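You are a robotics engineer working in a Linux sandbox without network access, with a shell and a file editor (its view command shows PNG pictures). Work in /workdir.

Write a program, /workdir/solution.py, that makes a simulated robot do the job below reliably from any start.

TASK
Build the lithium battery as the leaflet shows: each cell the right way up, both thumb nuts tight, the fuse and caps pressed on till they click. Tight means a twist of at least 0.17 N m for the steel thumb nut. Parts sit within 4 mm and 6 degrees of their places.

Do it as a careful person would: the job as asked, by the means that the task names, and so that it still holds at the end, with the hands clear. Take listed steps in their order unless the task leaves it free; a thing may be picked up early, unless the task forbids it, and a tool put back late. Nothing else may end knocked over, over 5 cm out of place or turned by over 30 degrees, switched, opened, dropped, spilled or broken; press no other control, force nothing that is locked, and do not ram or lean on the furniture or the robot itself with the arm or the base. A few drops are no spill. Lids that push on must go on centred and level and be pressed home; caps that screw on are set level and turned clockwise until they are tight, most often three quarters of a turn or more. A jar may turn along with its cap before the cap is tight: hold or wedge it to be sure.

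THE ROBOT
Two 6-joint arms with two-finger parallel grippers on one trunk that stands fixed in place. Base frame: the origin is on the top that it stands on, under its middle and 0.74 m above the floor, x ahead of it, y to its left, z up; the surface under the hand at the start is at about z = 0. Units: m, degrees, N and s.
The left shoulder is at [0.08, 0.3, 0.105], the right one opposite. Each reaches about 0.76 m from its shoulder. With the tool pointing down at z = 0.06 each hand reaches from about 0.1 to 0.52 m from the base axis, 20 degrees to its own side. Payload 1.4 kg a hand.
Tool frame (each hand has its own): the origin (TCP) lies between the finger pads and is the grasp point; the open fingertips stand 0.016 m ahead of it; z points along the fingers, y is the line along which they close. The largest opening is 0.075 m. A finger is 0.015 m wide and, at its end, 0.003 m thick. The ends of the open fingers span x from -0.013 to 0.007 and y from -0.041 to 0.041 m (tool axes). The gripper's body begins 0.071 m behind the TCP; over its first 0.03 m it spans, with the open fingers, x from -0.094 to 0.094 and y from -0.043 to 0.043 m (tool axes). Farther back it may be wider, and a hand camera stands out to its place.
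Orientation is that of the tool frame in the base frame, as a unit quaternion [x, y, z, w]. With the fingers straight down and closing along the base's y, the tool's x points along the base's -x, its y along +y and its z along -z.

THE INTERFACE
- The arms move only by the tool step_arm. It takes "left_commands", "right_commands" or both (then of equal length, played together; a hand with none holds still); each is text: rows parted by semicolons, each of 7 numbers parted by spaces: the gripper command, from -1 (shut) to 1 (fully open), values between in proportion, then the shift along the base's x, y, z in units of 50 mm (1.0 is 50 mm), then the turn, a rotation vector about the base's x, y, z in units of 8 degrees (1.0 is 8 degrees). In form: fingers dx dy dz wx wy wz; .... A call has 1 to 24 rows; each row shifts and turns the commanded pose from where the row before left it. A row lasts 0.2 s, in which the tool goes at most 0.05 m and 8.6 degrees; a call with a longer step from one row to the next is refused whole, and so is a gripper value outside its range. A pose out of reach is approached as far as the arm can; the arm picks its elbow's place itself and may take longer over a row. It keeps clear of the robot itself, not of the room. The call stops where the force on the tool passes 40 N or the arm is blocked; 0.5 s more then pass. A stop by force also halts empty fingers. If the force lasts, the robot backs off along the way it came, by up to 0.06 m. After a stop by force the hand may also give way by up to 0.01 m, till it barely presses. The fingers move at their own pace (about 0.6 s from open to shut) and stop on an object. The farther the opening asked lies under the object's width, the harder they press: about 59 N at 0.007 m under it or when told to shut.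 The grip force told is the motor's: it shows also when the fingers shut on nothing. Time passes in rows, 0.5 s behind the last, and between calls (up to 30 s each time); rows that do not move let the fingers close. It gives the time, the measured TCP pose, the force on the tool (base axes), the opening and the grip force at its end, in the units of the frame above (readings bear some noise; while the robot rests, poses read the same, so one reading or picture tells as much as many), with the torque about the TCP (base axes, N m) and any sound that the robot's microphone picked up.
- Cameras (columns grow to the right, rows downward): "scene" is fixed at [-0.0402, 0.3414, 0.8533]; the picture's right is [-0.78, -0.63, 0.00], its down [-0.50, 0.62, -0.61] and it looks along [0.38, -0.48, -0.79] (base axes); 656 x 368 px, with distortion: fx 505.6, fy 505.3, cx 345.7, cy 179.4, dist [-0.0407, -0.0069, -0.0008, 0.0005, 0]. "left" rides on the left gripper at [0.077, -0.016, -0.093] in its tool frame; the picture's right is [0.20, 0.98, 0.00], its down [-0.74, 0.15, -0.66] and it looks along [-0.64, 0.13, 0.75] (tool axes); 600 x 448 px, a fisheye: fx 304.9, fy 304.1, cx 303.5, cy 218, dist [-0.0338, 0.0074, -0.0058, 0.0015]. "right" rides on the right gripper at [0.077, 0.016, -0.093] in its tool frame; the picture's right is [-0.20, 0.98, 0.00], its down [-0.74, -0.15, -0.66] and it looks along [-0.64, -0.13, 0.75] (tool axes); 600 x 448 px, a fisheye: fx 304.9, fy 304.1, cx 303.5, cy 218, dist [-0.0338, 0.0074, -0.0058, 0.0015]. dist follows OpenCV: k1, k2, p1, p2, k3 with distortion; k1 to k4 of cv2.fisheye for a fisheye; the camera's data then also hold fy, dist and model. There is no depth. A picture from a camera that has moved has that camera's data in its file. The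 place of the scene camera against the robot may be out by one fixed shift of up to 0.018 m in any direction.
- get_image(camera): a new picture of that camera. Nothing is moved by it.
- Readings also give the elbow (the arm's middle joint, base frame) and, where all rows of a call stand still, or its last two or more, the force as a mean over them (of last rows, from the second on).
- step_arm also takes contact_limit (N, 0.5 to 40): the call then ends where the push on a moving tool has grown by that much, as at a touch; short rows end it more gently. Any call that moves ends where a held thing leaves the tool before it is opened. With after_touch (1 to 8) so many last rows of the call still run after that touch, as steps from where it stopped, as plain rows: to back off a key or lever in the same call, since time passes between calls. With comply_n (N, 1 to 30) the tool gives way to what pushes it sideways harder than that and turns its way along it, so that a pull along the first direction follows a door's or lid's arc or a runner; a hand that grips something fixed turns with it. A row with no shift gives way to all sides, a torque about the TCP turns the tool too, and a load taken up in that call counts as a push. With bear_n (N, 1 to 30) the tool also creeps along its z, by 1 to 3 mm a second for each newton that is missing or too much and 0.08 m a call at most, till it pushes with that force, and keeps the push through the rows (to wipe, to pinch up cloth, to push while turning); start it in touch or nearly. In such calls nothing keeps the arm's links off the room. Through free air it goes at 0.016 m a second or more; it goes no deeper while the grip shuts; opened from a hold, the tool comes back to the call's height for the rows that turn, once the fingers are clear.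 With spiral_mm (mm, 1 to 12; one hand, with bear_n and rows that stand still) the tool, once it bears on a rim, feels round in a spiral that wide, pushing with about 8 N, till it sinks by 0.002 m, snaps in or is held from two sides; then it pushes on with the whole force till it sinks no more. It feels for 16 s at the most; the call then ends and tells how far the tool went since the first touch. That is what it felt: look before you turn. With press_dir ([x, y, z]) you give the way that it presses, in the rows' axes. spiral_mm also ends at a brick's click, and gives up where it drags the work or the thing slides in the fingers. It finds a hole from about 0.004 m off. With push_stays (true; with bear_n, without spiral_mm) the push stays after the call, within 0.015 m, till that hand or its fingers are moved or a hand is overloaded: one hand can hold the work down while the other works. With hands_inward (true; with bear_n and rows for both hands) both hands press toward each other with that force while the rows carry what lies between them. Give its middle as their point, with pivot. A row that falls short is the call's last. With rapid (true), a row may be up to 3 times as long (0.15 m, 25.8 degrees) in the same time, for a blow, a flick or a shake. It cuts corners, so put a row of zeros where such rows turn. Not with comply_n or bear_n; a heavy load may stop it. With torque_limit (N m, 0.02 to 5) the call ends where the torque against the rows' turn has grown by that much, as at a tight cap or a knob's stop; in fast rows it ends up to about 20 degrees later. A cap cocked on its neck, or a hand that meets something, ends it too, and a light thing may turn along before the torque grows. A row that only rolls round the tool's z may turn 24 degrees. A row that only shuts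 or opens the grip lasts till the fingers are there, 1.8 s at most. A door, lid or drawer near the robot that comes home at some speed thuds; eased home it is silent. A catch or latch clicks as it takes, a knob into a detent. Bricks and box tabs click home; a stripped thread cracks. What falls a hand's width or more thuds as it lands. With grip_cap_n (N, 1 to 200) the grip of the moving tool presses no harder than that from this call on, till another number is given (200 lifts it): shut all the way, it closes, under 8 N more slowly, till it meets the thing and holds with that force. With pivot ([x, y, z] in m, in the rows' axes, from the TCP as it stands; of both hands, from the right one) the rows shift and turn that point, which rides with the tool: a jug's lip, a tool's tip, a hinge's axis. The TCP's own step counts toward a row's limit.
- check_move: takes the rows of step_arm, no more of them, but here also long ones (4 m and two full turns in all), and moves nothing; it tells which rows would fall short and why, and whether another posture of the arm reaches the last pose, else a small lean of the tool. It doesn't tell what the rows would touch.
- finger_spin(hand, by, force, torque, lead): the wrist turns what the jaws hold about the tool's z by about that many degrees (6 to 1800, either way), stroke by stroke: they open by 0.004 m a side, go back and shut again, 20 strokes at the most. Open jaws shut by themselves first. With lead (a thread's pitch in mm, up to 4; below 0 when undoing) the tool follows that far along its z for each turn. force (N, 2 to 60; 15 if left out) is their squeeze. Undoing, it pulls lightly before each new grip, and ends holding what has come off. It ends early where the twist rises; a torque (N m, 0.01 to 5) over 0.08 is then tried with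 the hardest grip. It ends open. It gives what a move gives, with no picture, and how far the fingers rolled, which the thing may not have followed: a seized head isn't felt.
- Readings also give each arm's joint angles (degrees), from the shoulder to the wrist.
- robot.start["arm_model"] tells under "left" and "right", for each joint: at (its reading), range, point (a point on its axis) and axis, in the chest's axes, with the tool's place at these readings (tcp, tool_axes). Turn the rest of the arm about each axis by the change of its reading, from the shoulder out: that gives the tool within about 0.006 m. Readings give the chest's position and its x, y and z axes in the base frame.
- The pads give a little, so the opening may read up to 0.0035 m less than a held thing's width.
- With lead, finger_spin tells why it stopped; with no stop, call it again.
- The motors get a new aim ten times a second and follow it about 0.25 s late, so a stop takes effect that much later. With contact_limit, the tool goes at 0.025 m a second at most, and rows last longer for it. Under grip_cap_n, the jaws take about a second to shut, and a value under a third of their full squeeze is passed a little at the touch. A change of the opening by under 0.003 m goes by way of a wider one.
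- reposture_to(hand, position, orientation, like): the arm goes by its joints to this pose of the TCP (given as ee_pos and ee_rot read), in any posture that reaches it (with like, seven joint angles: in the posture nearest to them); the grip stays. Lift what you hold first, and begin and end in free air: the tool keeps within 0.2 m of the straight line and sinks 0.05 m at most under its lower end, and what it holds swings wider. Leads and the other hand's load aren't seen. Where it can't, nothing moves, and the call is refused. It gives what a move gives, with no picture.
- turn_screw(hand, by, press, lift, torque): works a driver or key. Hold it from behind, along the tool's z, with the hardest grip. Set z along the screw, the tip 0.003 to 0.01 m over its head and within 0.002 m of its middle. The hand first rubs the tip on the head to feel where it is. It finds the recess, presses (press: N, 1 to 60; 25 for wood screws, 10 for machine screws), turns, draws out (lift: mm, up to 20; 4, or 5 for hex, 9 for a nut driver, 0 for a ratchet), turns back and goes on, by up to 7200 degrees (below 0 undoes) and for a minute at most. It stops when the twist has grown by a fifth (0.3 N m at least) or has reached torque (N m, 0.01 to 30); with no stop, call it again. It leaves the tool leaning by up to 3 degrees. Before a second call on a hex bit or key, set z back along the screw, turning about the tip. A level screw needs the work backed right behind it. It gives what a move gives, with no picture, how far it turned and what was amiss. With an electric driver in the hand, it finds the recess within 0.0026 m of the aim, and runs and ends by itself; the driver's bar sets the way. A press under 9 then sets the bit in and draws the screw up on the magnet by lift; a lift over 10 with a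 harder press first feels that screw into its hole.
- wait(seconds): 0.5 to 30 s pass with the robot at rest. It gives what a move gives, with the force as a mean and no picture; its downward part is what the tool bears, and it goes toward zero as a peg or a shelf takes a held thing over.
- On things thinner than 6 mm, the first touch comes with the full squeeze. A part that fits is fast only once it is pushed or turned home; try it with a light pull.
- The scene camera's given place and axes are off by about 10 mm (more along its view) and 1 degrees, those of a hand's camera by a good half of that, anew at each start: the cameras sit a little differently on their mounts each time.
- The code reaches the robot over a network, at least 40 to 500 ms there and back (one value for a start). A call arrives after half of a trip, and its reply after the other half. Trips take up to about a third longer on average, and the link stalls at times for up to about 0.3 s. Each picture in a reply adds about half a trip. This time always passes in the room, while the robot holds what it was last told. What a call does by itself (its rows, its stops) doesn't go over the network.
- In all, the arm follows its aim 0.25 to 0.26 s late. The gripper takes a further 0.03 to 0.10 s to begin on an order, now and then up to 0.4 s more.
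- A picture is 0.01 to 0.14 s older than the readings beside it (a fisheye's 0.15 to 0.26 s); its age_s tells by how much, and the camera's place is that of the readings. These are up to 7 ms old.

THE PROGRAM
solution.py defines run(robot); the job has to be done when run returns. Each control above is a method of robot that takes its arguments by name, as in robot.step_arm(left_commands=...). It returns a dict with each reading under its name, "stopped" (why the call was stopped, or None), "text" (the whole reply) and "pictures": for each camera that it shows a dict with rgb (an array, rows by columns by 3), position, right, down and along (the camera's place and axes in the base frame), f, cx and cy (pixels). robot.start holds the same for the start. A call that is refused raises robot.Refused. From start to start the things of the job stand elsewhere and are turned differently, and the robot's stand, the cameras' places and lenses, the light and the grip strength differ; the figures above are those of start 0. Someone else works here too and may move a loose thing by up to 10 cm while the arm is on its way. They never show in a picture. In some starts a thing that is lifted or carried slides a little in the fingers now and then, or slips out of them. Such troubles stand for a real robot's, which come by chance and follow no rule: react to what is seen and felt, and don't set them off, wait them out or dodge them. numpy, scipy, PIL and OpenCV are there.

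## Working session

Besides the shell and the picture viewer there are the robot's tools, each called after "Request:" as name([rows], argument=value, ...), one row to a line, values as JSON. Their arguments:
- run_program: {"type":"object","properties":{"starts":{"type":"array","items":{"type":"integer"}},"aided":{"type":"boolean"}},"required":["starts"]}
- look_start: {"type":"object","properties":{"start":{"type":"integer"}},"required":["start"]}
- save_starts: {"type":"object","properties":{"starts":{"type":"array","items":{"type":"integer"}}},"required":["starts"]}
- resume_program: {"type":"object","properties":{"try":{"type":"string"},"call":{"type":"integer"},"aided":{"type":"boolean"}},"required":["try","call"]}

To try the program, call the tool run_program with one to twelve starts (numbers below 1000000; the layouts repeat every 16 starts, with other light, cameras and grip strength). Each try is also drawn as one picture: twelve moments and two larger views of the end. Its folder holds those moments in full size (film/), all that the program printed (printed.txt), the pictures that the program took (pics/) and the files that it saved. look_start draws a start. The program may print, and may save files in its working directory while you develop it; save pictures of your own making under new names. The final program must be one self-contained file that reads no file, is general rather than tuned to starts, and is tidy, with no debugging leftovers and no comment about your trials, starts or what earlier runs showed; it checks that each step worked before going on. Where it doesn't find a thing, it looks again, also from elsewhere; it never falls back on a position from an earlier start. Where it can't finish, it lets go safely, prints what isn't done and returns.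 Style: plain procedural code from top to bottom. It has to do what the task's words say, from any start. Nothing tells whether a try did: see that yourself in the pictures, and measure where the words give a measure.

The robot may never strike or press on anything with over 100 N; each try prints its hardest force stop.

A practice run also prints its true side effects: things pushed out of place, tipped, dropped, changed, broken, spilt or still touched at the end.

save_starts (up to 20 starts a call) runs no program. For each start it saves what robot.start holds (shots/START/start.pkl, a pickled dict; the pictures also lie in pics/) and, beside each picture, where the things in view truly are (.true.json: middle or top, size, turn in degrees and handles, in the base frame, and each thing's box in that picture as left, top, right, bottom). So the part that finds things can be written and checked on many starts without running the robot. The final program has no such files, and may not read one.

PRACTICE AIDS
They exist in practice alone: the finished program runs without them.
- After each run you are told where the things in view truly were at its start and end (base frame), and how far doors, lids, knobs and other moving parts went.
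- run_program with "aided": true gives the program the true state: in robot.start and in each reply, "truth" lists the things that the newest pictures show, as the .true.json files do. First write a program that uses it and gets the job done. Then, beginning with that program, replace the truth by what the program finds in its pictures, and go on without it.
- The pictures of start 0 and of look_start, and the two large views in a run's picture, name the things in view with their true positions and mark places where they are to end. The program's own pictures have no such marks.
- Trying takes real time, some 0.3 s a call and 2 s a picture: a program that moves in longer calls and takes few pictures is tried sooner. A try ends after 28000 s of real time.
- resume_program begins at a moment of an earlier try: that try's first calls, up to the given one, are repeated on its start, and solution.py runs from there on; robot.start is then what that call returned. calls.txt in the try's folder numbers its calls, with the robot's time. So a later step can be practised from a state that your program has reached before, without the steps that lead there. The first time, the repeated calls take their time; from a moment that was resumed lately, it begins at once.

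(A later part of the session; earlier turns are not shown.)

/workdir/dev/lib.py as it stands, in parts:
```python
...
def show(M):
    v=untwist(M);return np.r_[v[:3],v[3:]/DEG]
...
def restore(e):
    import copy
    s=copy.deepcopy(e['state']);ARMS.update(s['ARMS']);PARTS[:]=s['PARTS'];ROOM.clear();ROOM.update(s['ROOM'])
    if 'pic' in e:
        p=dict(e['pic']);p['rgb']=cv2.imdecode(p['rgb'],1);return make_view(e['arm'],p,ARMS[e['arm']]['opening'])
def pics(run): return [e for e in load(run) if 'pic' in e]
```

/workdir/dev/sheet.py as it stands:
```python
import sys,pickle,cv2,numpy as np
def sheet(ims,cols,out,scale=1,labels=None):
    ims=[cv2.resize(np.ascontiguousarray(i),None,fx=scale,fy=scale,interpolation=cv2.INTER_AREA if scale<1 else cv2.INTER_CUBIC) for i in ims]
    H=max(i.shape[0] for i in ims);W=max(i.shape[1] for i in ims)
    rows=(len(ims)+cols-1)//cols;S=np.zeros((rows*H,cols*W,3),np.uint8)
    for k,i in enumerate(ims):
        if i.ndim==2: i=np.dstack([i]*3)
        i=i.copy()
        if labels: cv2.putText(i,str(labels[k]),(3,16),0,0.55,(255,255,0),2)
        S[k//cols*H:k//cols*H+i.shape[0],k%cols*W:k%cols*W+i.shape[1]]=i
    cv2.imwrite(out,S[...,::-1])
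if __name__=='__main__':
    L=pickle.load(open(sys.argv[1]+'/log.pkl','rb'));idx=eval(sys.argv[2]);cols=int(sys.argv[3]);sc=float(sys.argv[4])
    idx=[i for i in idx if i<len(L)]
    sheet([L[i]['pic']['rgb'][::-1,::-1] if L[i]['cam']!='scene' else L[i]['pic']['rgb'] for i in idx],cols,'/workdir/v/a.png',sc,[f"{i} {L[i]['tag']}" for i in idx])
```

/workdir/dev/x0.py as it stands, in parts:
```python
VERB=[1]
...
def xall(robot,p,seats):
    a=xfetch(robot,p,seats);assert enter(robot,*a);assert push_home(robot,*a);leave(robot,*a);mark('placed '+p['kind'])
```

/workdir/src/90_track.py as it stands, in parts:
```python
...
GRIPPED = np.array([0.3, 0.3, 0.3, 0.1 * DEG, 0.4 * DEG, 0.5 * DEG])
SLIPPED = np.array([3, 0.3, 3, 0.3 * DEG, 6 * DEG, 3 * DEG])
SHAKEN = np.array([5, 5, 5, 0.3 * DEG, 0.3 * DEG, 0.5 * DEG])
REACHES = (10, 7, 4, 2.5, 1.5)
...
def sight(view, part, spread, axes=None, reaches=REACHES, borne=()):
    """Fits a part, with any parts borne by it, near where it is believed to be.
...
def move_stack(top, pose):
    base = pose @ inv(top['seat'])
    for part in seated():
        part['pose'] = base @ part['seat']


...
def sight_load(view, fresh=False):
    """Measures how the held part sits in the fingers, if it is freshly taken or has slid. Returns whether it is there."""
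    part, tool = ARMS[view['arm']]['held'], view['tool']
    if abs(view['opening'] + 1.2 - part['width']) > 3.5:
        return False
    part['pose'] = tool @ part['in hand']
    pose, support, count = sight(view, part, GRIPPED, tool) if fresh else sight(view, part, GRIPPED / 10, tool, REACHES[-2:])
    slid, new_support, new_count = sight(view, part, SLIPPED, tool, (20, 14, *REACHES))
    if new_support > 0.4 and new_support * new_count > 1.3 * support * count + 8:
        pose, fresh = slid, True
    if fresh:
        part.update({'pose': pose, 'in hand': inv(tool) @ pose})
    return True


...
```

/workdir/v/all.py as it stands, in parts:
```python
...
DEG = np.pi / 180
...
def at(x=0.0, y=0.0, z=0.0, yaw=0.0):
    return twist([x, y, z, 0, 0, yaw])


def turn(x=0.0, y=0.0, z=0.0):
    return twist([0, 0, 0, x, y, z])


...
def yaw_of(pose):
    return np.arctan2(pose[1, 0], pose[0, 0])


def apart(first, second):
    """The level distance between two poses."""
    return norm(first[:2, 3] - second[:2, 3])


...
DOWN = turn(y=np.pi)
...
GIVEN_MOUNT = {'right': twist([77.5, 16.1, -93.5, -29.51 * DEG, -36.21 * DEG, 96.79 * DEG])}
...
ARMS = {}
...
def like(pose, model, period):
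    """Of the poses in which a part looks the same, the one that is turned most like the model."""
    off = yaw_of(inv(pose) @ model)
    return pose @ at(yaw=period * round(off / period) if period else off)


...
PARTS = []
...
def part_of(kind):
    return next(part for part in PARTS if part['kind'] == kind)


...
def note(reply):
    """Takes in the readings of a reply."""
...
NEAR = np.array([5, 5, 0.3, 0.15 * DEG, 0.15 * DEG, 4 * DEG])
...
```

```bash
cd /workdir; cat src/91_handle.py; for f in mk hook x0 e8 vw redo lib t10 t4; do echo "#### $f"; cat dev/$f.py; done; ls runs v
```

```text
# ---------------------------------------------------------------- taking and setting down

def lift(robot, arm, height):
    goal = leaned(arm, at(z=height) @ tool_of(arm))
    if goal is not None:
        slide(robot, arm, goal)


def pick(robot, part, way):
    """Takes a part as planned. Returns whether it is in the hand."""
    arm, grasp, state = way['arm'], way['grasp'], ARMS[way['arm']]
    part['pose'], state['told opening'] = way['start'], way['width'] + PICK_ROOM
    if not take_turn(robot, arm) or not travel(robot, arm, column(arm, part['pose'] @ grasp, state['told opening'])[-1]):
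        return False
    for height in (32, 4, 0):
        if not sight_loose(look(robot, arm), part):
            return False
        goal = leaned(arm, at(z=height) @ part['pose'] @ grasp) if height > 20 else at(z=height) @ part['pose'] @ grasp
        if height and not travel(robot, arm, goal):
            return False
    if not settle(robot, arm, goal, 1.0) and miss(tool_of(arm), goal) > 2.5:
        return False
    off = untwist(inv(tool_of(arm)) @ goal)
    set_fingers(robot, arm, 0)
    part.update({'in hand': twist(off * [1, 0, 1, 0, 1, 0]) @ inv(grasp), 'width': way['width']})
    state['held'] = part
    lift(robot, arm, 25)
    return sight_load(look(robot, arm), fresh=True)


def let_go(robot, arm, room):
    """Takes the push off the held part, opens the fingers a little and draws them up."""
    nudge(robot, arm, tool_of(arm), touching=True)
    set_fingers(robot, arm, min(OPEN, ARMS[arm]['opening'] + 1 + room))
    ARMS[arm]['held'] = None
    lift(robot, arm, 35)


def set_down(robot, arm, pose):
    """Stands the held part on the bench. Returns whether it is seen to stand there."""
    part = ARMS[arm]['held']
    for height in (30, 6):
        if not travel(robot, arm, leaned(arm, at(z=height) @ pose @ inv(part['in hand']))) or not sight_load(look(robot, arm)):
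            return False
    goal = pose @ inv(part['in hand'])
    work_down(robot, arm, at(z=5) @ goal, at(z=-2) @ goal, pose[:3, 3], 3)
    part['pose'] = tool_of(arm) @ part['in hand']
    let_go(robot, arm, PICK_ROOM)
    return sight_loose(look(robot, arm), part)


# ---------------------------------------------------------------- putting a part into its seat

# For each kind: what it sits on, how far above its seat it first meets that, and the pushes (N) to enter and to end with.
FITS = {'plus cell': ('holder', 20, 5, 4), 'frame': ('holder', 37, 3, 4), 'red link': ('frame', 9, 3, 4),
        'cover': ('holder', 28, 3, 6), 'nut': ('holder', 0, 3, 0), 'fuse': ('cover', 8, 4, 4), 'red cap': ('red link', 13, 4, 4),
        'black cap': ('black link', 13, 4, 4)}
FITS.update({'minus cell': FITS['plus cell'], 'black link': FITS['red link'], 'wide link': FITS['red link']})


def watch(robot, arm, anchor):
    """Looks at the held part and at what it goes onto. Returns whether both are seen."""
    view = look(robot, arm)
    if not sight_load(view) or not sight_stack(view):
        return False
    if anchor is not top_of_stack():
        pose, support, _ = sight(view, anchor, SEATED, reaches=REACHES[-3:])
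        anchor['pose'] = pose if support > 0.4 else anchor['pose']
    return True


def tool_over(part, anchor, seat, height, aside=(0, 0)):
    """The tool's pose that holds the part so high over its seat, and so far aside."""
    return at(*aside) @ anchor['pose'] @ at(z=height) @ seat @ inv(part['in hand'])


def off_seat(part, anchor, seat):
    return untwist(inv(anchor['pose'] @ seat) @ part['pose'])


def approach(robot, arm, anchor, seat):
    """Brings the held part close over its seat. Returns whether it got there."""
    part = ARMS[arm]['held']
    above = column(arm, tool_over(part, anchor, seat, 0), ARMS[arm]['opening'], (part['kind'], part['in hand']))
    if above is None or not travel(robot, arm, above[-1]) or not watch(robot, arm, anchor):
        return False
    return travel(robot, arm, leaned(arm, tool_over(part, anchor, seat, FITS[part['kind']][1] + 10))) and watch(robot, arm, anchor)


def enter(robot, arm, anchor, seat):
    """Feels the held part into the mouth of its seat, trying round about if need be. Returns whether it is in."""
    part = ARMS[arm]['held']
    _, mouth, force, _ = FITS[part['kind']]
    for ahead, across in ((0, 0), (0, 0), (1.5, 0), (-1.5, 0), (0, 1.5), (0, -1.5), (3, 0), (-3, 0)):
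        aside = carry(turn(z=yaw_of(tool_of(arm))), [ahead, across, 0])[:2]
        for _ in range(3):
            goal = tool_over(part, anchor, seat, mouth + 3, aside)
            nudge(robot, arm, goal)
            if not watch(robot, arm, anchor):
                return False
            if miss(tool_of(arm), tool_over(part, anchor, seat, mouth + 3, aside)) < 1.4:
                break
        work_down(robot, arm, tool_over(part, anchor, seat, mouth + 2, aside), tool_over(part, anchor, seat, mouth - 4, aside),
                  part['pose'][:3, 3], force, 1.6)
        if not watch(robot, arm, anchor):
            return False
        if off_seat(part, anchor, seat)[2] < mouth - 3.5:
            return True
    return False


def push_home(robot, arm, anchor, seat):
    """Works the part down into its seat. Returns whether it is there."""
    part = ARMS[arm]['held']
    for force in FITS[part['kind']][3] * np.array([1, 1.5, 2]):
        start = tool_over(part, anchor, seat, max(0, off_seat(part, anchor, seat)[2] - 2))
        work_down(robot, arm, start, tool_over(part, anchor, seat, 0), part['pose'][:3, 3], force)
        if not watch(robot, arm, anchor):
            return False
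        if off_seat(part, anchor, seat)[2] < 2:
            return True
    return False


def leave(robot, arm, anchor, seat):
    """Lets go of the part in its seat and looks at it. Returns whether it sits right."""
    part = ARMS[arm]['held']
    part.update(seat=anchor['seat'] @ seat, pose=anchor['pose'] @ seat)
    let_go(robot, arm, RELEASE_ROOM)
    view = look(robot, arm)
    if not sight_stack(view):
        return False
    if part is top_of_stack():
        base = untwist(inv(level(anchor['pose'])) @ anchor['pose'])
        return abs(anchor['pose'][2, 3]) < 3 and norm(base[3:]) < 2 * DEG
    pose, support, _ = sight(view, part, GRIPPED)
    off = untwist(inv(part['pose']) @ pose)
    return support > 0.35 and norm(off[:3]) < 3 and norm(off[3:5]) < 3 * DEG
#### mk
# mk.py exp.py [run tag [k]]: solution.py = src + hooks + experiment (+ state at a mark of an earlier run)
import sys,glob,pickle,base64,zlib
src=''.join(open(f).read() for f in sorted(glob.glob('/workdir/src/[0-9]*.py')))
if len(sys.argv)>1:
    src=src.replace('def run(robot)','def main(robot)')+'\n'+open('/workdir/dev/hook.py').read()+'\n'+open(sys.argv[1]).read()
    if len(sys.argv)>2:
        L=[e for e in pickle.load(open(glob.glob('/workdir/runs/%s*'%sys.argv[2])[0]+'/log.pkl','rb')) if e['tag']==sys.argv[3]]
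        s=L[int(sys.argv[4]) if len(sys.argv)>4 else 0]['state'];print('resume at call',s['calls'])
        src+='\nSTATE=%r\n'%base64.b64encode(zlib.compress(pickle.dumps(s)))
open('/workdir/solution.py','w').write(src)
#### hook
# ---- development hooks (not part of the final program)
import pickle,copy,time,base64,zlib,traceback
np.set_printoptions(suppress=True,linewidth=220,precision=1)
LOG=[];CALLS=[0];NP=[0];T0=time.time()
def show(M):
    v=untwist(M);return np.r_[v[:3],v[3:]/DEG]
class Wrap:
    def __init__(s,r): s.r=r;s.start=r.start;s.Refused=r.Refused
    def __getattr__(s,n):
        def f(**k):
            r=getattr(s.r,n)(**k);CALLS[0]+=1
            if n=='get_image': NP[0]+=1;s.pic=r['pictures'][k['camera']]
            else:
                s.last=r
                if r.get('stopped'): print('  STOP@%d'%CALLS[0],r['stopped'])
                for l in r['text'].split('\n'):
                    if not l.startswith(('t:','left','right','chest')) and l.strip(): print('  TEXT@%d'%CALLS[0],l[:300])
            return r
        return f
def state(): return copy.deepcopy(dict(ARMS=ARMS,PARTS=PARTS,ROOM=ROOM,calls=CALLS[0]))
_look=look
def look(robot,arm):
    import sys
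    v=_look(robot,arm);p=dict(robot.pic);p['rgb']=cv2.imencode('.png',p['rgb'])[1]
    LOG.append(dict(tag=sys._getframe(1).f_code.co_name,arm=arm,pic=p,state=state()));return v
def mark(tag):
    LOG.append(dict(tag=tag,state=state()));print('# %s call %d pic %d t %.0f cpu %.0f'%(tag,CALLS[0],sum('pic' in e for e in LOG),time.time()-T0,time.process_time()))
def run(robot):
    w=Wrap(robot)
    try:
        if 'STATE' in globals():
            s=pickle.loads(zlib.decompress(base64.b64decode(STATE)));ARMS.update(s['ARMS']);PARTS[:]=s['PARTS'];ROOM.update(s['ROOM']);CALLS[0]=s['calls']
            for a in ARMS.values(): a.setdefault('aim',a['joints']+PLAY*a['heading'])
        dev(w)
    except Exception: print(traceback.format_exc()[-1500:])
    pickle.dump(LOG,open('log.pkl','wb'))
#### x0
VERB=[1]
def spy(name,level,fmt):
    f=globals()[name]
    def g(*a,**k):
        r=f(*a,**k)
        if VERB[0]>=level: print('  '*level+name,fmt(r,*a,**k),'@%d'%CALLS[0])
        return r
    globals()[name]=g
spy('sight',3,lambda r,v,p,*a,**k:'%s %s s%.2f n%d'%(p['kind'],show(inv(p['pose'])@r[0]),r[1],r[2]))
spy('off_seat',2,lambda r,*a:np.r_[r[:3],r[3:]/DEG])
spy('pick',1,lambda r,robot,p,w:'%s %s %s c%.2f tilt%.0f w%.1f %s'%(r,p['kind'],w['arm'],w['cost'],np.arcsin(w['grasp'][2,0])/DEG,ARMS[w['arm']]['opening'],show(p['in hand']@w['grasp']) if r else ''))
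for n in('approach','enter','push_home','leave','set_down'): spy(n,1,lambda r,*a:r)
def F(robot,arm): return np.array(robot.last[arm+'_contact_force'])
def xfetch(robot,p,seats):
    A=part_of(FITS[p['kind']][0]);up=FITS[p['kind']][1]+8
    G=[at(*A['pose'][:2,3],A['seat'][2,3],yaw_of(A['pose']))@s for s in seats];w=plan(p,G,up)
    if not w or w['cost']>1.7:
        r=plan_relay(p,G,up);print('relay',w and w['cost'],r and r['cost'])
        if r and (not w or r['cost']+.3<w['cost']): assert pick(robot,p,r);set_down(robot,r['arm'],r['end']);w=plan(p,G,up)
    k=np.argmin([apart(g,w['end']) for g in G]);seat=seats[k]@inv(G[k])@w['end']
    assert pick(robot,p,w);assert approach(robot,w['arm'],A,seat);p['to']=seat;p['arm']=w['arm'];mark('hover '+p['kind'])
    return w['arm'],A,seat
def xall(robot,p,seats):
    a=xfetch(robot,p,seats);assert enter(robot,*a);assert push_home(robot,*a);leave(robot,*a);mark('placed '+p['kind'])
#### e8
VERB=[1]
def spy(name,level,fmt):
    f=globals()[name]
    def g(*a,**k):
        r=f(*a,**k)
        if VERB[0]>=level: print('  '*level+name,fmt(r,*a,**k),'@%d'%CALLS[0])
        return r
    globals()[name]=g
spy('sight',3,lambda r,v,p,*a,**k:'%s %s s%.2f n%d'%(p['kind'],show(inv(p['pose'])@r[0]),r[1],r[2]))
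spy('fit_stack',3,lambda r,v,p,s:'%s s%.2f n%d'%(show(inv(p)@r[0]),r[1],r[2]))
spy('off_seat',2,lambda r,*a:np.r_[r[:3],r[3:]/DEG])
spy('pick',1,lambda r,robot,p,w:'%s %s %s c%.2f tilt%.0f w%.1f %s'%(r,p['kind'],w['arm'],w['cost'],np.arcsin(w['grasp'][2,0])/DEG,ARMS[w['arm']]['opening'],show(p['in hand']@w['grasp']) if r else ''))
for n in('approach','enter','push_home','leave','set_down'): spy(n,1,lambda r,*a:r)
def F(robot,arm): return np.array(robot.last[arm+'_contact_force'])
def xfetch(robot,p,seats):
    A=part_of(FITS[p['kind']][0]);up=FITS[p['kind']][1]+8
    G=[at(*A['pose'][:2,3],A['seat'][2,3] if A['seat'] is not None else 0,yaw_of(A['pose']))@s for s in seats];w=plan(p,G,up)
    if not w or w['cost']>1.7:
        r=plan_relay(p,G,up);print('relay',w and w['cost'],r and r['cost'])
        if r and (not w or r['cost']+.3<w['cost']): assert pick(robot,p,r);set_down(robot,r['arm'],r['end']);w=plan(p,G,up)
    k=np.argmin([apart(g,w['end']) for g in G]);seat=seats[k]@inv(G[k])@w['end']
    assert pick(robot,p,w);assert approach(robot,w['arm'],A,seat);p['to']=seat;p['arm']=w['arm'];mark('hover '+p['kind'])
    return w['arm'],A,seat
def xall(robot,p,seats):
    a=xfetch(robot,p,seats);assert enter(robot,*a);assert push_home(robot,*a);leave(robot,*a);mark('placed '+p['kind'])
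def dev(robot):
    note(robot.start);H=part_of('holder');VERB[0]=2
    Fr=part_of('frame');Fr['seat']=like(Fr['seat'],at(),np.pi);move_stack(H['pose'])
    for k,x in(('red link',-54),('wide link',0),('black link',54)): xall(robot,part_of(k),[at(x)])
    xall(robot,part_of('cover'),[at(z=85)])
#### vw
# vw.py run "indices" [cols] [scale] : logged pictures with the believed poses of the parts near the tool (state after the fit)
exec(open('/workdir/dev/lib.py').read())
L=load(sys.argv[1]);I=[i for i,e in enumerate(L) if 'pic' in e];ims=[];lab=[]
for k in eval(sys.argv[2]):
    if k>=len(I): continue
    e=L[I[k]];v=restore(e);nx=L[min(I[k]+1,len(L)-1)]['state']['PARTS']
    if len(nx)==len(PARTS): 
        for p,q in zip(PARTS,nx):
            if p is not ARMS[e['arm']]['held']: p['pose']=q['pose'] if apart(p['pose'],q['pose'])<15 else p['pose']
            elif 'in hand' in q: p['pose']=v['tool']@q['in hand']
    s=3;im=cv2.resize(rgb(v),None,fx=s,fy=s,interpolation=cv2.INTER_CUBIC)
    if not os.environ.get('RAW'):
      for p in PARTS:
        if apart(p['pose'],v['tool'])<130 and (p['seat'] is None or 'cell' not in p['kind'] or os.environ.get('CELLS')):
            E=visible_edges(v,p['kind'],p['pose'],solids_but(p))
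            for u in (project(v,carry(p['pose'],E[:,:3]))+0.5)*s-0.5: cv2.circle(im,tuple((u*16).round().astype(int)),16,(0,255,0) if p is not ARMS[e['arm']]['held'] else (255,0,255),-1,cv2.LINE_AA,4)
    x0,x1,y0,y1=eval(os.environ.get('CROP','130,470,20,330'))
    ims.append(im[y0*s:y1*s,x0*s:x1*s][::-1,::-1]);lab.append('%d %s c%d'%(k%len(I),e['tag'],e['state']['calls']))
sheet(ims,int(sys.argv[3]) if len(sys.argv)>3 else 3,'/workdir/v/a.png',float(sys.argv[4]) if len(sys.argv)>4 else 0.55,lab)
#### redo
# re.py run "indices": redo watch() offline, verbosely
exec(open('/workdir/dev/lib.py').read());CALLS=[0];exec(open('/workdir/dev/x0.py').read());VERB[0]=3;np.set_printoptions(precision=1)
P=pics(sys.argv[1])
for k in eval(sys.argv[2]):
    e=P[k];v=restore(e);h=ARMS[e['arm']]['held'];print('pic',k,e['tag']);look=lambda r,a:v
    part_of('holder')['seat']=at()
    if h: h.setdefault('width',ARMS[e['arm']]['opening']+1.2);print(sight_load(v,True)) if e['tag']=='pick' else print(watch(None,e['arm'],part_of(FITS[h['kind']][0])))
#### lib
import glob,pickle,sys,os,time
sys.path.insert(0,'/workdir/dev')
exec(compile(''.join(open(f).read() for f in sorted(glob.glob('/workdir/src/[0-9]*.py'))),'/workdir/v/all.py','exec'))
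open('/workdir/v/all.py','w').write(''.join(open(f).read() for f in sorted(glob.glob('/workdir/src/[0-9]*.py'))))
from sheet import sheet
np.set_printoptions(suppress=True,linewidth=200,precision=2)
SETS=sorted(glob.glob('/workdir/runs/00[78]_start*'),key=lambda s:int(s.split('start')[1])%16)
def reset():
    for a in SIDE: ARMS[a]=dict(errors=np.zeros(8),mount=GIVEN_MOUNT[a].copy())
def rgb(view): return (255*np.clip(view['light'],0,1)**(0.75/2.2)).astype(np.uint8)
def draw(view,items,s=2,crop=None,others=()):
    im=cv2.resize(rgb(view),None,fx=s,fy=s,interpolation=cv2.INTER_CUBIC);U=[]
    for it in items:
        kind,pose=it[:2]
        E=visible_edges(view,kind,pose,others)
        if not len(E): continue
        u=project(view,carry(pose,E[:,:3]));U.append(u)
        for p in (u+0.5)*s-0.5: cv2.circle(im,tuple((p*16).round().astype(int)),14,it[2] if len(it)>2 else (0,255,0),-1,cv2.LINE_AA,4)
    if crop is not None and U:
        u=np.vstack(U);a=np.maximum(u.min(0)-crop,0).astype(int)*s;b=(u.max(0)+crop).astype(int)*s;im=im[a[1]:b[1],a[0]:b[0]]
    return im[::-1,::-1]
def show(M):
    v=untwist(M);return np.r_[v[:3],v[3:]/DEG]
def load(run):
    return pickle.load(open(glob.glob('/workdir/runs/%s*'%run)[0]+'/log.pkl','rb'))
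def restore(e):
    import copy
    s=copy.deepcopy(e['state']);ARMS.update(s['ARMS']);PARTS[:]=s['PARTS'];ROOM.clear();ROOM.update(s['ROOM'])
    if 'pic' in e:
        p=dict(e['pic']);p['rgb']=cv2.imdecode(p['rgb'],1);return make_view(e['arm'],p,ARMS[e['arm']]['opening'])
def pics(run): return [e for e in load(run) if 'pic' in e]
#### t10
exec(open('/workdir/dev/lib.py').read())
def go(n):
    V,A=pickle.load(open('/workdir/v/cal%s.pkl'%n,'rb'));ARMS.update(A);P,R=pickle.load(open('/workdir/v/parts%s.pkl'%n,'rb'));PARTS[:]=P;ROOM.update(R)
    H=PARTS[0]['pose'];t=time.time();txt=''
    def do(p,goals,straight,last=True):
        nonlocal txt
        b=plan(p,goals,straight)
        if b: 
            p['pose']=b['end'];p['seat']=1;txt+=' %s%s:%s%d/%.1f'%(p['kind'][0],p['kind'].split()[-1][0],b['arm'][0].upper(),round(np.arccos(-b['grasp'][2,2])/DEG),b['cost'])
        elif last: txt+=' %s:FAIL(%d,%d)'%(p['kind'],*p['pose'][:2,3]);p['pose']=goals[0];p['seat']=1
        return b
    free={'plus cell':[H@at(x,y,6) for x in COLUMNS[::2] for y in ROWS],'minus cell':[H@at(x,y,6) for x in COLUMNS[1::2] for y in ROWS]}
    for k in range(8):
        C=sorted([p for p in PARTS if 'cell' in p['kind'] and not p['seat']],key=lambda p:-norm(p['pose'][:2,3]-foot('right')[:2]))
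        for p in C:
            if do(p,free[p['kind']],25,p is C[-1]) or p is C[-1]: break
        free[p['kind']]=[g for g in free[p['kind']] if apart(g,p['pose'])>1]
    do(part_of('frame'),[H@at(z=76)],42)
    for k,x in(('red link',-54),('wide link',0),('black link',54)): do(part_of(k),[H@at(x,0,76)],14)
    do(part_of('cover'),[H@at(z=85)],34)
    for p,x in zip([p for p in PARTS if p['kind']=='nut'],RODS): do(p,[H@at(x,0,106)],12)
    do(part_of('fuse'),[H@at(0,-20,100)],13)
    for k,x in(('red cap',-54),('black cap',54)): do(part_of(k),[H@at(x,-12,101)],18)
    print('L%d'%(n%16),txt,'t%.0f'%(time.time()-t),flush=True)
if __name__=='__main__':
    from multiprocessing import Pool
    Pool(2).map(go,[32,17,18,19,21,22,23,24,25,27,28,29,30,31][:int(sys.argv[1])],1)
#### t4
exec(open('/workdir/dev/lib.py').read())
def cal(d):
    L=pickle.load(open(d+'/log.pkl','rb'));reset();V=[];t=time.time();txt=''
    for k,e in enumerate(L):
        if e['cam']=='scene' or e['tag']=='shut': continue
        v=make_view(e['cam'],e['pic'],75);v['fitted mount']=None
        if sum(w['arm']==v['arm'] and w['fitted mount'] is not None for w in V)<3:
            v['fitted mount']=fit_mount(v)
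            if v['fitted mount'] is not None: ARMS[v['arm']]['mount']=v['mount']=v['fitted mount']
        v['sightings']=sight_landmarks(v,V);V.append(v);txt+=' '+''.join(k[0] for k in v['sightings'])+'.'
        if len(V) in (2,5,10,12): calibrate(V)
    r=calibrate(V)
    print(d[-7:],txt,'rms',r[28:].reshape(-1,6).std(0),'t %.0f'%(time.time()-t));print('    ',ARMS['right']['errors']/DEG,ARMS['left']['errors']/DEG,flush=True)
    pickle.dump((V,dict(ARMS)),open('/workdir/v/cal%s.pkl'%d.split('start')[1],'wb'))
if __name__=='__main__':
    from multiprocessing import Pool
    cv2.setNumThreads(1)
    Pool(2).map(cal,SETS[:int(sys.argv[1])],1)
runs:
002_start0
004_start4
005_start0
006_start4
007_start16
007_start17
007_start18
007_start19
007_start21
007_start22
007_start23
007_start24
008_start25
008_start27
008_start28
008_start29
008_start30
008_start31
008_start32
008_start33
008_start34
008_start35
008_start38
008_start40
009_start0
009_start1
009_start2
010_start0
010_start1
011_start0
011_start1
012_start0
012_start1
013_start0
014_start0
015_start0
016_start0
017_start0
018_start0
019_start0
020_start1
021_start0
022_start0

v:
a.png
all.py
b.png
parts16.pkl
parts17.pkl
parts18.pkl
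parts19.pkl
parts21.pkl
parts22.pkl
parts23.pkl
parts24.pkl
parts25.pkl
parts27.pkl
parts28.pkl
parts29.pkl
parts30.pkl
parts31.pkl
parts32.pkl
parts33.pkl
parts34.pkl
parts35.pkl
parts38.pkl
parts40.pkl
scenes0.png
scenes1.png
```

```bash
cd /workdir; python3 - <<'E'
import re
p='src/90_track.py';s=open(p).read()
s=s.replace("""SLIPPED = np.array([3, 0.3, 3, 0.3 * DEG, 6 * DEG, 3 * DEG])
""","""SUNK = np.array([0.1, 0.1, 4, 0.1 * DEG, 6 * DEG, 0.3 * DEG])
SLIPPED = np.array([3, 0.3, 3, 0.3 * DEG, 6 * DEG, 3 * DEG])
""")
s=s.replace("""    slid, new_support, new_count = sight(view, part, SLIPPED, tool, (20, 14, *REACHES))
    if new_support > 0.4 and new_support * new_count > 1.3 * support * count + 8:
        pose, fresh = slid, True
""","""    upright = tool @ turn(y=np.arcsin(tool[2, 0]))
    for spread, margin in ((SUNK, 1.3), (SLIPPED, 1.7)):
        slid, new_support, new_count = sight(view, part, spread, upright, (20, 14, *REACHES))
        if new_support > 0.4 and new_support * new_count > margin * support * count + 8:
            pose, fresh = slid, True
            break
""")
open(p,'w').write(s)
E
python3 - <<'E'
exec(open('/workdir/dev/lib.py').read())
for t in (0.3,-0.3):
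    tool=turn(y=-t)@DOWN; print((tool@turn(y=np.arcsin(tool[2,0])))[:3,:3].round(3))
E
cat dev/x0.py > dev/e8.py; cat >> dev/e8.py <<'E'
def dev(robot):
    note(robot.start);H=part_of('holder');H['seat']=at();VERB[0]=2
    Fr=part_of('frame');Fr['seat']=like(Fr['seat'],at(),np.pi);move_stack(H,H['pose'])
    for k,x in(('red link',-54),('wide link',0),('black link',54)): xall(robot,part_of(k),[at(x)])
    xall(robot,part_of('cover'),[at(z=85)])
E
python3 dev/mk.py dev/e8.py 019 "placed frame"
```

```text
[[-0.82  0.    0.56]
 [ 0.    1.    0.  ]
 [-0.56  0.   -0.82]]
[[-0.82  0.   -0.56]
 [ 0.    1.    0.  ]
 [ 0.56  0.   -0.82]]
resume at call 344
```

```bash
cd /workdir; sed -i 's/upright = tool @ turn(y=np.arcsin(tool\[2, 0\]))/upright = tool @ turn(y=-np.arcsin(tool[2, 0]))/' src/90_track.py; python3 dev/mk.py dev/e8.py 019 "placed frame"
```

```text
resume at call 344
```

Request:
resume_program(try="019_start0", call=344)

```text
start 0: the program ran to its end; ended at 787 s after 32 calls; force stops 0; side effects: bat plus is still touched; picture: runs/023_start0/film.png
truly, at the start (base frame, m): 
truly, at the end (base frame, m): black cell holder middle [0.358, -0.092, 0.057], turned -89.0 degrees; lithium cell middle [0.337, -0.11, 0.041], turned -134.0 degrees; lithium cell middle [0.38, -0.037, 0.041], turned -175.0 degrees; lithium cell middle [0.382, -0.146, 0.041], turned -152.0 degrees; lithium cell middle [0.338, -0.147, 0.041], turned -167.0 degrees; lithium cell middle [0.335, -0.038, 0.041], turned 61.0 degrees; lithium cell middle [0.381, -0.109, 0.041], turned -11.0 degrees; lithium cell middle [0.335, -0.074, 0.041], turned -145.0 degrees; lithium cell middle [0.38, -0.073, 0.041], turned 32.0 degrees; orange cell frame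 middle [0.358, -0.093, 0.081], turned -89.0 degrees; wide copper link middle [0.467, -0.133, 0.009], turned -99.0 degrees; red terminal link middle [0.358, -0.039, 0.095], turned -88.0 degrees; black terminal link middle [0.502, 0.006, 0.019], turned -4.0 degrees; grey battery cover middle [0.439, -0.329, 0.016], turned -85.0 degrees; steel thumb nut middle [0.167, -0.096, 0.009], turned -101.0 degrees; steel thumb nut middle [0.22, -0.17, 0.009], turned 108.0 degrees
  pick True red link left c1.09 tilt-16 w12.8 [-0.4  0.3 -0.8  0.  -0.1 -0.5] @358
  approach True @362
# hover red link call 362 pic 6 t 29 cpu 2
    off_seat [-3.  -0.   2.9 -0.2  0.5  0.6] @370
  enter True @370
    off_seat [-3.  -0.   2.9 -0.2  0.5  0.6] @370
    off_seat [-2.5  0.3  3.   0.1  0.1  0.4] @372
    off_seat [-2.5  0.3  3.   0.1  0.1  0.4] @372
    off_seat [-2.2  0.3  3.   0.1 -0.1  0.4] @374
    off_seat [-2.2  0.3  3.   0.1 -0.1  0.4] @374
    off_seat [-1.9  0.3  2.9  0.2 -0.1  0.3] @376
  push_home False @376
Traceback (most recent call last):
  File "solution.py", line 1373, in run
    dev(w)
    ~~~^^^
  File "solution.py", line 1404, in dev
    for k,x in(('red link',-54),('wide link',0),('black link',54)): xall(robot,part_of(k),[at(x)])
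                                                                    ~~~~^^^^^^^^^^^^^^^^^^^^^^^^^^
  File "solution.py", line 1400, in xall
    a=xfetch(robot,p,seats);assert enter(robot,*a);assert push_home(robot,*a);leave(robot,*a);mark('placed '+p['kind'])
                                                          ~~~~~~~~~^^^^^^^^^^
AssertionError
```

```bash
cd /workdir; export OMP_NUM_THREADS=1; cat > dev/t11.py <<'E'
exec(open('/workdir/dev/lib.py').read());np.set_printoptions(precision=1)
P=pics('023')
for k,e in enumerate(P):
    v=restore(e);a=e['arm'];h=ARMS[a]['held'];p=part_of('red link')
    print(k,e['tag'],'tool',show(v['tool'])[:3],'holder',show(part_of('holder')['pose']))
    if h: p['pose']=v['tool']@p['in hand']
    for sp in ([.3,.3,.3,.002,.007,.01],[5,5,5,.002,.007,.03]):
        q,s,n=sight(v,p,np.array(sp),v['tool'],(14,*REACHES));print('     ',show(q),show(inv(v['tool'])@q@inv(inv(v['tool'])@p['pose']))[:3],'s%.2f n%d'%(s,n))
print(ARMS['left']['errors']/DEG,show(inv(GIVEN_MOUNT['left'])@ARMS['left']['mount']))
E
python3 dev/t11.py; python3 dev/vw.py 023 "[1,2,3,5,7,8]" 3 0.55
```

```text
0 pick tool [460.9 192.  165.2] holder [367.3 -90.4   0.4  -0.2  -0.2 -88.6]
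      [468.7 202.1   0.4   0.1  -0.3 -15.4] [-0.1 -0.1  0. ] s0.69 n184
      [468.8 202.1   0.2   0.1  -0.2 -15.4] [-0.5 -0.3  0.4] s0.69 n184
1 pick tool [464.5 189.7  61.9] holder [367.3 -90.4   0.4  -0.2  -0.2 -88.6]
      [468.7 200.7  -0.2  -0.2   0.2 -15.5] [-0.  -1.2  0.1] s0.62 n183
      [471.1 201.2  -3.5   0.1  -0.2 -15.5] [-0.9 -0.9  3.9] s0.72 n183
2 pick tool [463.  189.7  33.7] holder [367.3 -90.4   0.4  -0.2  -0.2 -88.6]
      [468.6 199.9  -0.2  -0.    0.2 -15.6] [-0.  -0.6  0.1] s0.56 n176
      [471.  200.3  -2.8   0.1  -0.1 -15.6] [-1.4 -0.3  3.2] s0.68 n178
3 pick tool [463.4 188.4  49.4] holder [367.3 -90.4   0.4  -0.2  -0.2 -88.6]
      [469.  200.4  20.9   0.2   0.7 -15.3] [-0.4  0.3 -0.2] s0.52 n151
      [472.3 200.8  17.4   0.2   0.5 -15.3] [-2.6  0.7  4. ] s0.64 n150
4 watch tool [353.6 -35.7 185.3] holder [367.3 -90.4   0.4  -0.2  -0.2 -88.6]
      [368.1 -40.6 158.3  -1.5  -6.6 -87.1] [-0.4 -0.4 -0.2] s0.40 n146
      [369.  -42.8 156.2  -1.3  -6.1 -86.9] [-2.2 -0.2  2.7] s0.51 n146
5 watch tool [347.8 -34.5 117.5] holder [364.2 -91.2   0.1  -0.7   0.  -88.4]
      [360.3 -36.5  90.8  -0.    1.  -87.8] [ 0.  -0.3  0.1] s0.44 n134
      [360.9 -39.1  88.4   0.    0.9 -88.1] [-1.7 -0.5  3.2] s0.45 n134
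6 watch tool [349.3 -36.9 116.2] holder [364.4 -91.9   0.6  -0.9   0.2 -88.4]
      [361.7 -39.2  89.6  -0.8   0.4 -87.5] [-0.  -0.4 -0. ] s0.41 n131
      [362.4 -42.   86.9  -0.8   0.3 -87.6] [-1.7 -0.5  3.4] s0.45 n132
7 watch tool [349.6 -36.9 115.7] holder [365.5 -90.9   0.5  -0.8   0.2 -88.3]
      [362.  -39.3  89.1  -0.7   0.3 -87.5] [ 0.  -0.5  0. ] s0.41 n132
      [362.6 -41.9  86.6  -0.6  -0.  -88. ] [-1.5 -0.7  3.2] s0.46 n136
8 watch tool [350.1 -36.1 115.5] holder [365.8 -90.6   0.3  -0.7   0.1 -88.3]
      [362.3 -38.2  88.5  -0.6   0.  -88. ] [ 0.7 -0.6  0.3] s0.48 n135
      [362.6 -39.6  87.1  -0.5  -0.1 -88.3] [-0.1 -0.7  2.1] s0.48 n134
9 watch tool [351.5 -32.8 106.8] holder [366.1 -90.8   0.2  -0.7   0.1 -88.3]
      [364.  -34.7  78.6  -0.1   1.  -87.6] [ 0.  -0.1  0. ] s0.29 n50
      [364.1 -35.1  78.3  -0.1   1.  -87.7] [-0.3 -0.2  0.5] s0.31 n49
10 watch tool [351.4 -33.2 106.3] holder [365.9 -91.   -0.1  -0.6   0.2 -88.7]
      [364.  -35.4  78.2  -0.1   0.5 -88. ] [ 0.  -0.2  0.1] s0.27 n49
      [363.3 -34.2  79.3  -0.2   0.4 -88. ] [ 1.1 -0.5 -1.4] s0.29 n49
11 watch tool [351.1 -33.5 105.7] holder [365.5 -91.   -0.7  -0.6   0.3 -88.7]
      [363.9 -35.7  77.6  -0.3   0.4 -88. ] [ 0.1 -0.1  0.1] s0.28 n50
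      [362.3 -32.8  80.   -0.4   0.3 -87.8] [ 2.4 -0.8 -3.2] s0.34 n49
12 watch tool [350.9 -34.1 105.7] holder [365.1 -91.   -1.3  -0.6   0.4 -88.9]
      [363.6 -36.3  77.6  -0.2   0.3 -88.2] [ 0.1 -0.2  0. ] s0.29 n50
      [363.  -35.5  78.2  -0.3   0.4 -88. ] [ 0.7 -0.4 -0.8] s0.32 n49
[ 0.8 -0.4 -0.2 -1.   1.3  1.8  0.8 -0.1] [ 0.3  0.5  1.1 -0.3 -0.1 -0.1]
```

View /workdir/v/a.png

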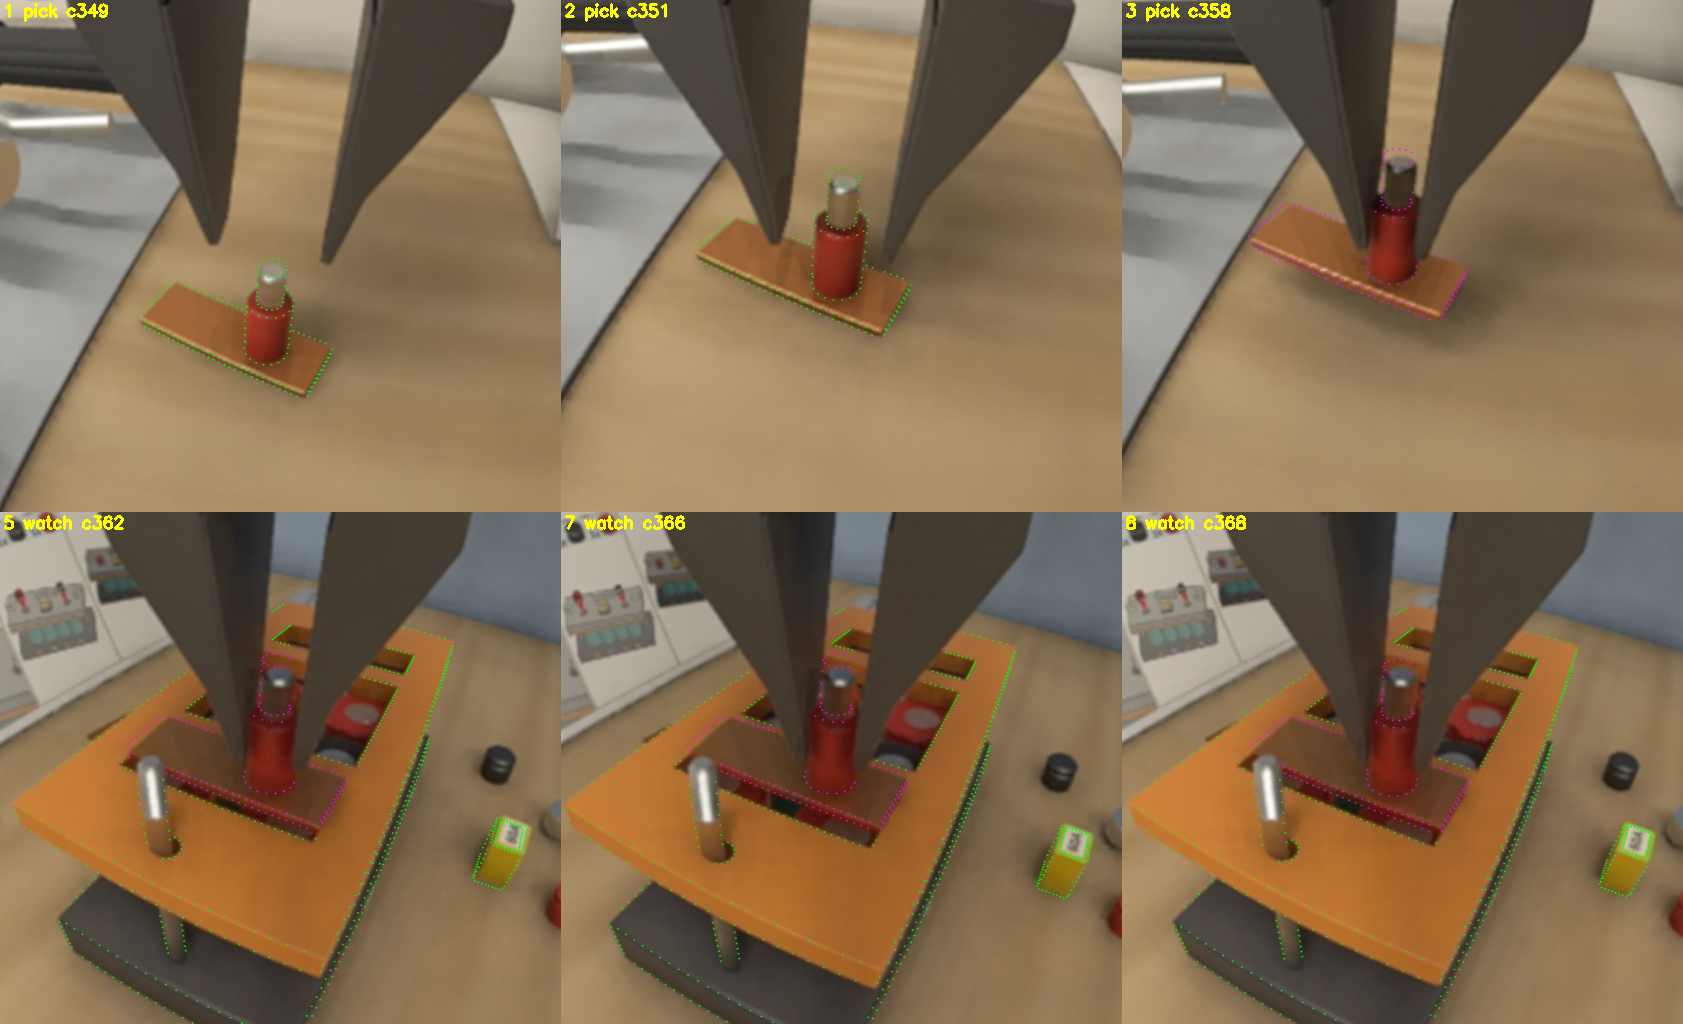

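```bash
cd /workdir; export OMP_NUM_THREADS=1; cat > dev/t11.py <<'E'
exec(open('/workdir/dev/lib.py').read());np.set_printoptions(precision=1)
for run in ('018','019','020','021'):
  P=pics(run);out=[]
  for k,e in enumerate(P):
    v=restore(e);a=e['arm'];h=ARMS[a]['held']
    if h or e['tag'] in('survey_view','watch','leave'): continue
    c=[p for p in PARTS if p['seat'] is None and p['kind']!='holder' and apart(p['pose'],v['tool'])<45]
    if not c: continue
    p=min(c,key=lambda p:apart(p['pose'],v['tool']));p['pose']=at(*p['pose'][:2,3],0,yaw_of(p['pose']))
    q0,s0,n0=sight(v,p,NEAR)
    q,s,n=sight(v,p,np.r_[5,5,2.5,NEAR[3:]])
    print(run,k,a[0],p['kind'],show(v['tool'])[:3].round(),'z %.1f s %.2f>%.2f n%d'%(q[2,3],s0,s,n))
E
python3 dev/t11.py
```

```text
018 0 l plus cell [366. 153. 165.] z 0.1 s 0.72>0.71 n127
018 1 l plus cell [364. 161.  96.] z -0.2 s 0.71>0.71 n124
018 2 l plus cell [367. 157.  67.] z -0.1 s 0.69>0.69 n124
018 9 l plus cell [388. -35. 115.] z 3.6 s 0.44>0.65 n88
018 10 l minus cell [309. 185. 168.] z 0.6 s 0.75>0.76 n126
018 11 l minus cell [311. 185.  96.] z 1.0 s 0.72>0.75 n124
018 12 l minus cell [310. 185.  68.] z 0.7 s 0.69>0.71 n124
018 21 l minus cell [343. -72. 114.] z 6.3 s 0.40>0.64 n72
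018 22 r frame [ 241. -331.  169.] z -0.4 s 0.93>0.93 n405
018 23 r frame [ 236. -331.   51.] z -0.1 s 0.93>0.93 n460
018 24 r frame [ 238. -330.   23.] z -0.2 s 0.90>0.90 n443
019 3 r frame [363. -55. 129.] z 0.0 s 0.00>0.00 n0
019 4 l red link [461. 192. 165.] z 0.1 s 0.70>0.69 n184
019 5 l red link [464. 190.  61.] z -2.8 s 0.64>0.69 n184
019 6 l red link [465. 190.  32.] z -2.9 s 0.43>0.51 n177
020 0 r frame [ 212. -442.   35.] z 0.8 s 0.96>0.95 n339
020 1 r frame [ 213. -443.   28.] z 0.6 s 0.93>0.93 n382
020 2 r frame [ 211. -441.   28.] z 0.3 s 0.87>0.87 n417
020 3 r frame [ 209. -445.   33.] z -0.5 s 0.94>0.94 n364
020 4 r frame [ 213. -442.   41.] z 0.9 s 0.90>0.89 n385
020 5 r frame [ 212. -444.   25.] z 0.6 s 0.48>0.48 n386
020 6 r cover [ 459. -453.   63.] z 0.3 s 0.71>0.71 n388
020 7 r cover [ 456. -454.   41.] z 4.6 s 0.13>0.15 n348
020 8 r cover [ 463. -447.   48.] z -0.1 s 0.37>0.61 n314
020 9 r cover [ 462. -448.   38.] z -0.3 s 0.73>0.73 n407
020 10 r cover [ 466. -441.   58.] z 0.3 s 0.73>0.73 n381
020 11 r cover [ 473. -446.   49.] z 0.2 s 0.79>0.79 n375
020 12 l wide link [ 137. -132.   51.] z 2.0 s 0.58>0.64 n275
020 13 l wide link [ 140. -130.   23.] z 1.9 s 0.64>0.69 n254
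020 14 l wide link [ 140. -133.   41.] z 1.1 s 0.64>0.66 n269
020 15 r wide link [ 137. -131.   43.] z 1.4 s 0.29>0.31 n292
020 16 r wide link [ 140. -131.   36.] z 1.1 s 0.52>0.54 n275
020 17 r wide link [ 139. -127.   29.] z 1.5 s 0.66>0.68 n262
020 18 l black link [488.   1.  47.] z 0.2 s 0.59>0.54 n114
020 19 r black link [485.   6.  44.] z 2.0 s 0.67>0.72 n182
020 20 l red link [171.  26.  63.] z 1.2 s 0.72>0.75 n214
020 21 l red link [173.  29.  47.] z 0.6 s 0.69>0.69 n184
020 22 l red link [173.  22.  52.] z 1.2 s 0.60>0.59 n182
020 23 l red link [171.  28.  68.] z 1.8 s 0.67>0.72 n183
020 24 r red link [170.  24.  63.] z 2.1 s 0.32>0.33 n182
020 25 r red link [173.  25.  52.] z -0.3 s 0.38>0.38 n221
020 26 r black cap [ 271. -267.   31.] z -0.6 s 0.65>0.67 n58
020 27 r black cap [ 272. -263.   47.] z 0.2 s 0.67>0.66 n62
020 28 l nut [ 206. -192.   31.] z -0.6 s 0.27>0.27 n57
020 29 l nut [ 213. -191.   30.] z 0.5 s 0.62>0.64 n57
020 30 r nut [ 216. -196.   42.] z 0.3 s 0.18>0.18 n57
020 31 r nut [ 214. -200.   29.] z -1.6 s 0.26>0.22 n57
020 32 r nut [ 215. -200.   47.] z -2.9 s 0.26>0.27 n56
020 33 l red cap [ 261. -211.   68.] z 1.7 s 0.57>0.68 n59
020 34 r red cap [ 262. -208.   49.] z -1.5 s 0.66>0.66 n62
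020 35 r fuse [331. -76.  50.] z 0.1 s 0.74>0.73 n125
020 36 r fuse [333. -73.  42.] z 0.3 s 0.41>0.51 n44
020 37 r fuse [332. -72.  59.] z -1.9 s 0.72>0.72 n135
021 0 r frame [ 264. -357.   34.] z 0.0 s 0.96>0.95 n319
021 1 r frame [ 265. -357.   27.] z 0.2 s 0.92>0.92 n409
021 2 r frame [ 260. -356.   25.] z -0.1 s 0.86>0.86 n389
021 3 r frame [ 274. -363.   25.] z -0.3 s 0.44>0.38 n426
021 4 r frame [ 250. -350.   31.] z 0.4 s 0.41>0.41 n417
021 5 r frame [ 264. -351.   26.] z -0.4 s 0.49>0.49 n376
021 6 r cover [ 449. -327.   61.] z -1.1 s 0.74>0.75 n430
021 7 r cover [ 445. -328.   42.] z 1.3 s 0.21>0.22 n355
021 8 r cover [ 451. -322.   47.] z -2.1 s 0.27>0.30 n315
021 9 r cover [ 451. -328.   39.] z -2.2 s 0.31>0.32 n422
021 10 r cover [ 457. -326.   62.] z -0.9 s 0.28>0.29 n386
021 11 r cover [ 451. -326.   43.] z 2.9 s 0.21>0.24 n383
021 12 l wide link [ 469. -133.   30.] z -1.9 s 0.57>0.62 n178
021 13 r wide link [ 472. -131.   34.] z -1.2 s 0.67>0.69 n268
021 14 r wide link [ 476. -130.   32.] z -1.5 s 0.70>0.75 n270
021 15 r wide link [ 476. -133.   30.] z -1.6 s 0.69>0.72 n266
021 16 r wide link [ 478. -126.   49.] z -1.2 s 0.76>0.78 n309
021 17 r black link [511.  10.  47.] z -0.6 s 0.72>0.73 n175
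021 18 l red link [467. 199.  68.] z -2.3 s 0.70>0.79 n185
021 19 l red link [468. 203.  47.] z -2.4 s 0.57>0.61 n191
021 20 l red link [468. 201.  71.] z -3.3 s 0.60>0.64 n216
021 21 l black cap [ 276. -208.   89.] z 2.6 s 0.50>0.70 n63
021 22 r black cap [ 271. -209.   34.] z 0.3 s 0.61>0.61 n63
021 23 r black cap [ 276. -209.   29.] z -0.8 s 0.62>0.62 n62
021 24 r black cap [ 275. -203.   28.] z 0.5 s 0.61>0.62 n56
021 25 r black cap [ 276. -204.   49.] z 0.3 s 0.63>0.63 n63
021 26 r black cap [ 276. -204.   30.] z -0.9 s 0.63>0.65 n63
021 27 l nut [176. -97.  45.] z 0.2 s 0.58>0.58 n56
021 28 l nut [178. -98.  28.] z 1.5 s 0.46>0.53 n57
021 29 l nut [175. -99.  35.] z 1.7 s 0.55>0.63 n57
021 30 l nut [ 173. -101.   41.] z 2.8 s 0.49>0.57 n56
021 31 l nut [ 170. -101.   31.] z 0.6 s 0.19>0.19 n57
021 32 r nut [171. -99.  42.] z 0.7 s 0.32>0.30 n56
021 33 l nut [ 225. -171.   72.] z 0.8 s 0.64>0.66 n57
021 34 l nut [ 227. -173.   22.] z -0.8 s 0.20>0.22 n57
021 35 l nut [ 226. -172.   26.] z 1.2 s 0.53>0.59 n56
021 36 r nut [ 229. -175.   41.] z 0.1 s 0.13>0.13 n57
021 37 r nut [ 234. -174.   36.] z -2.3 s 0.26>0.30 n57
021 38 r nut [ 230. -174.   28.] z -1.2 s 0.61>0.65 n57
021 39 l red cap [ 221. -110.   43.] z -1.5 s 0.54>0.51 n62
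021 40 l red cap [ 225. -109.   29.] z 1.5 s 0.57>0.65 n62
021 41 l red cap [ 223. -110.   30.] z -1.5 s 0.34>0.27 n58
021 42 l red cap [ 224. -118.   51.] z 2.8 s 0.54>0.67 n62
021 43 r red cap [ 224. -112.   35.] z 2.0 s 0.39>0.65 n62
021 44 r red cap [ 226. -109.   28.] z 0.3 s 0.68>0.69 n62
021 45 l fuse [ 264. -132.   52.] z -3.5 s 0.67>0.57 n135
021 46 l fuse [ 265. -125.   33.] z 0.6 s 0.39>0.40 n135
021 47 l fuse [ 264. -128.   36.] z 2.0 s 0.53>0.60 n131
021 48 l fuse [ 269. -133.   63.] z -5.5 s 0.31>0.39 n136
021 49 l fuse [ 263. -131.   34.] z 0.5 s 0.61>0.62 n135
021 50 r fuse [ 264. -130.   52.] z -2.4 s 0.44>0.29 n135
```

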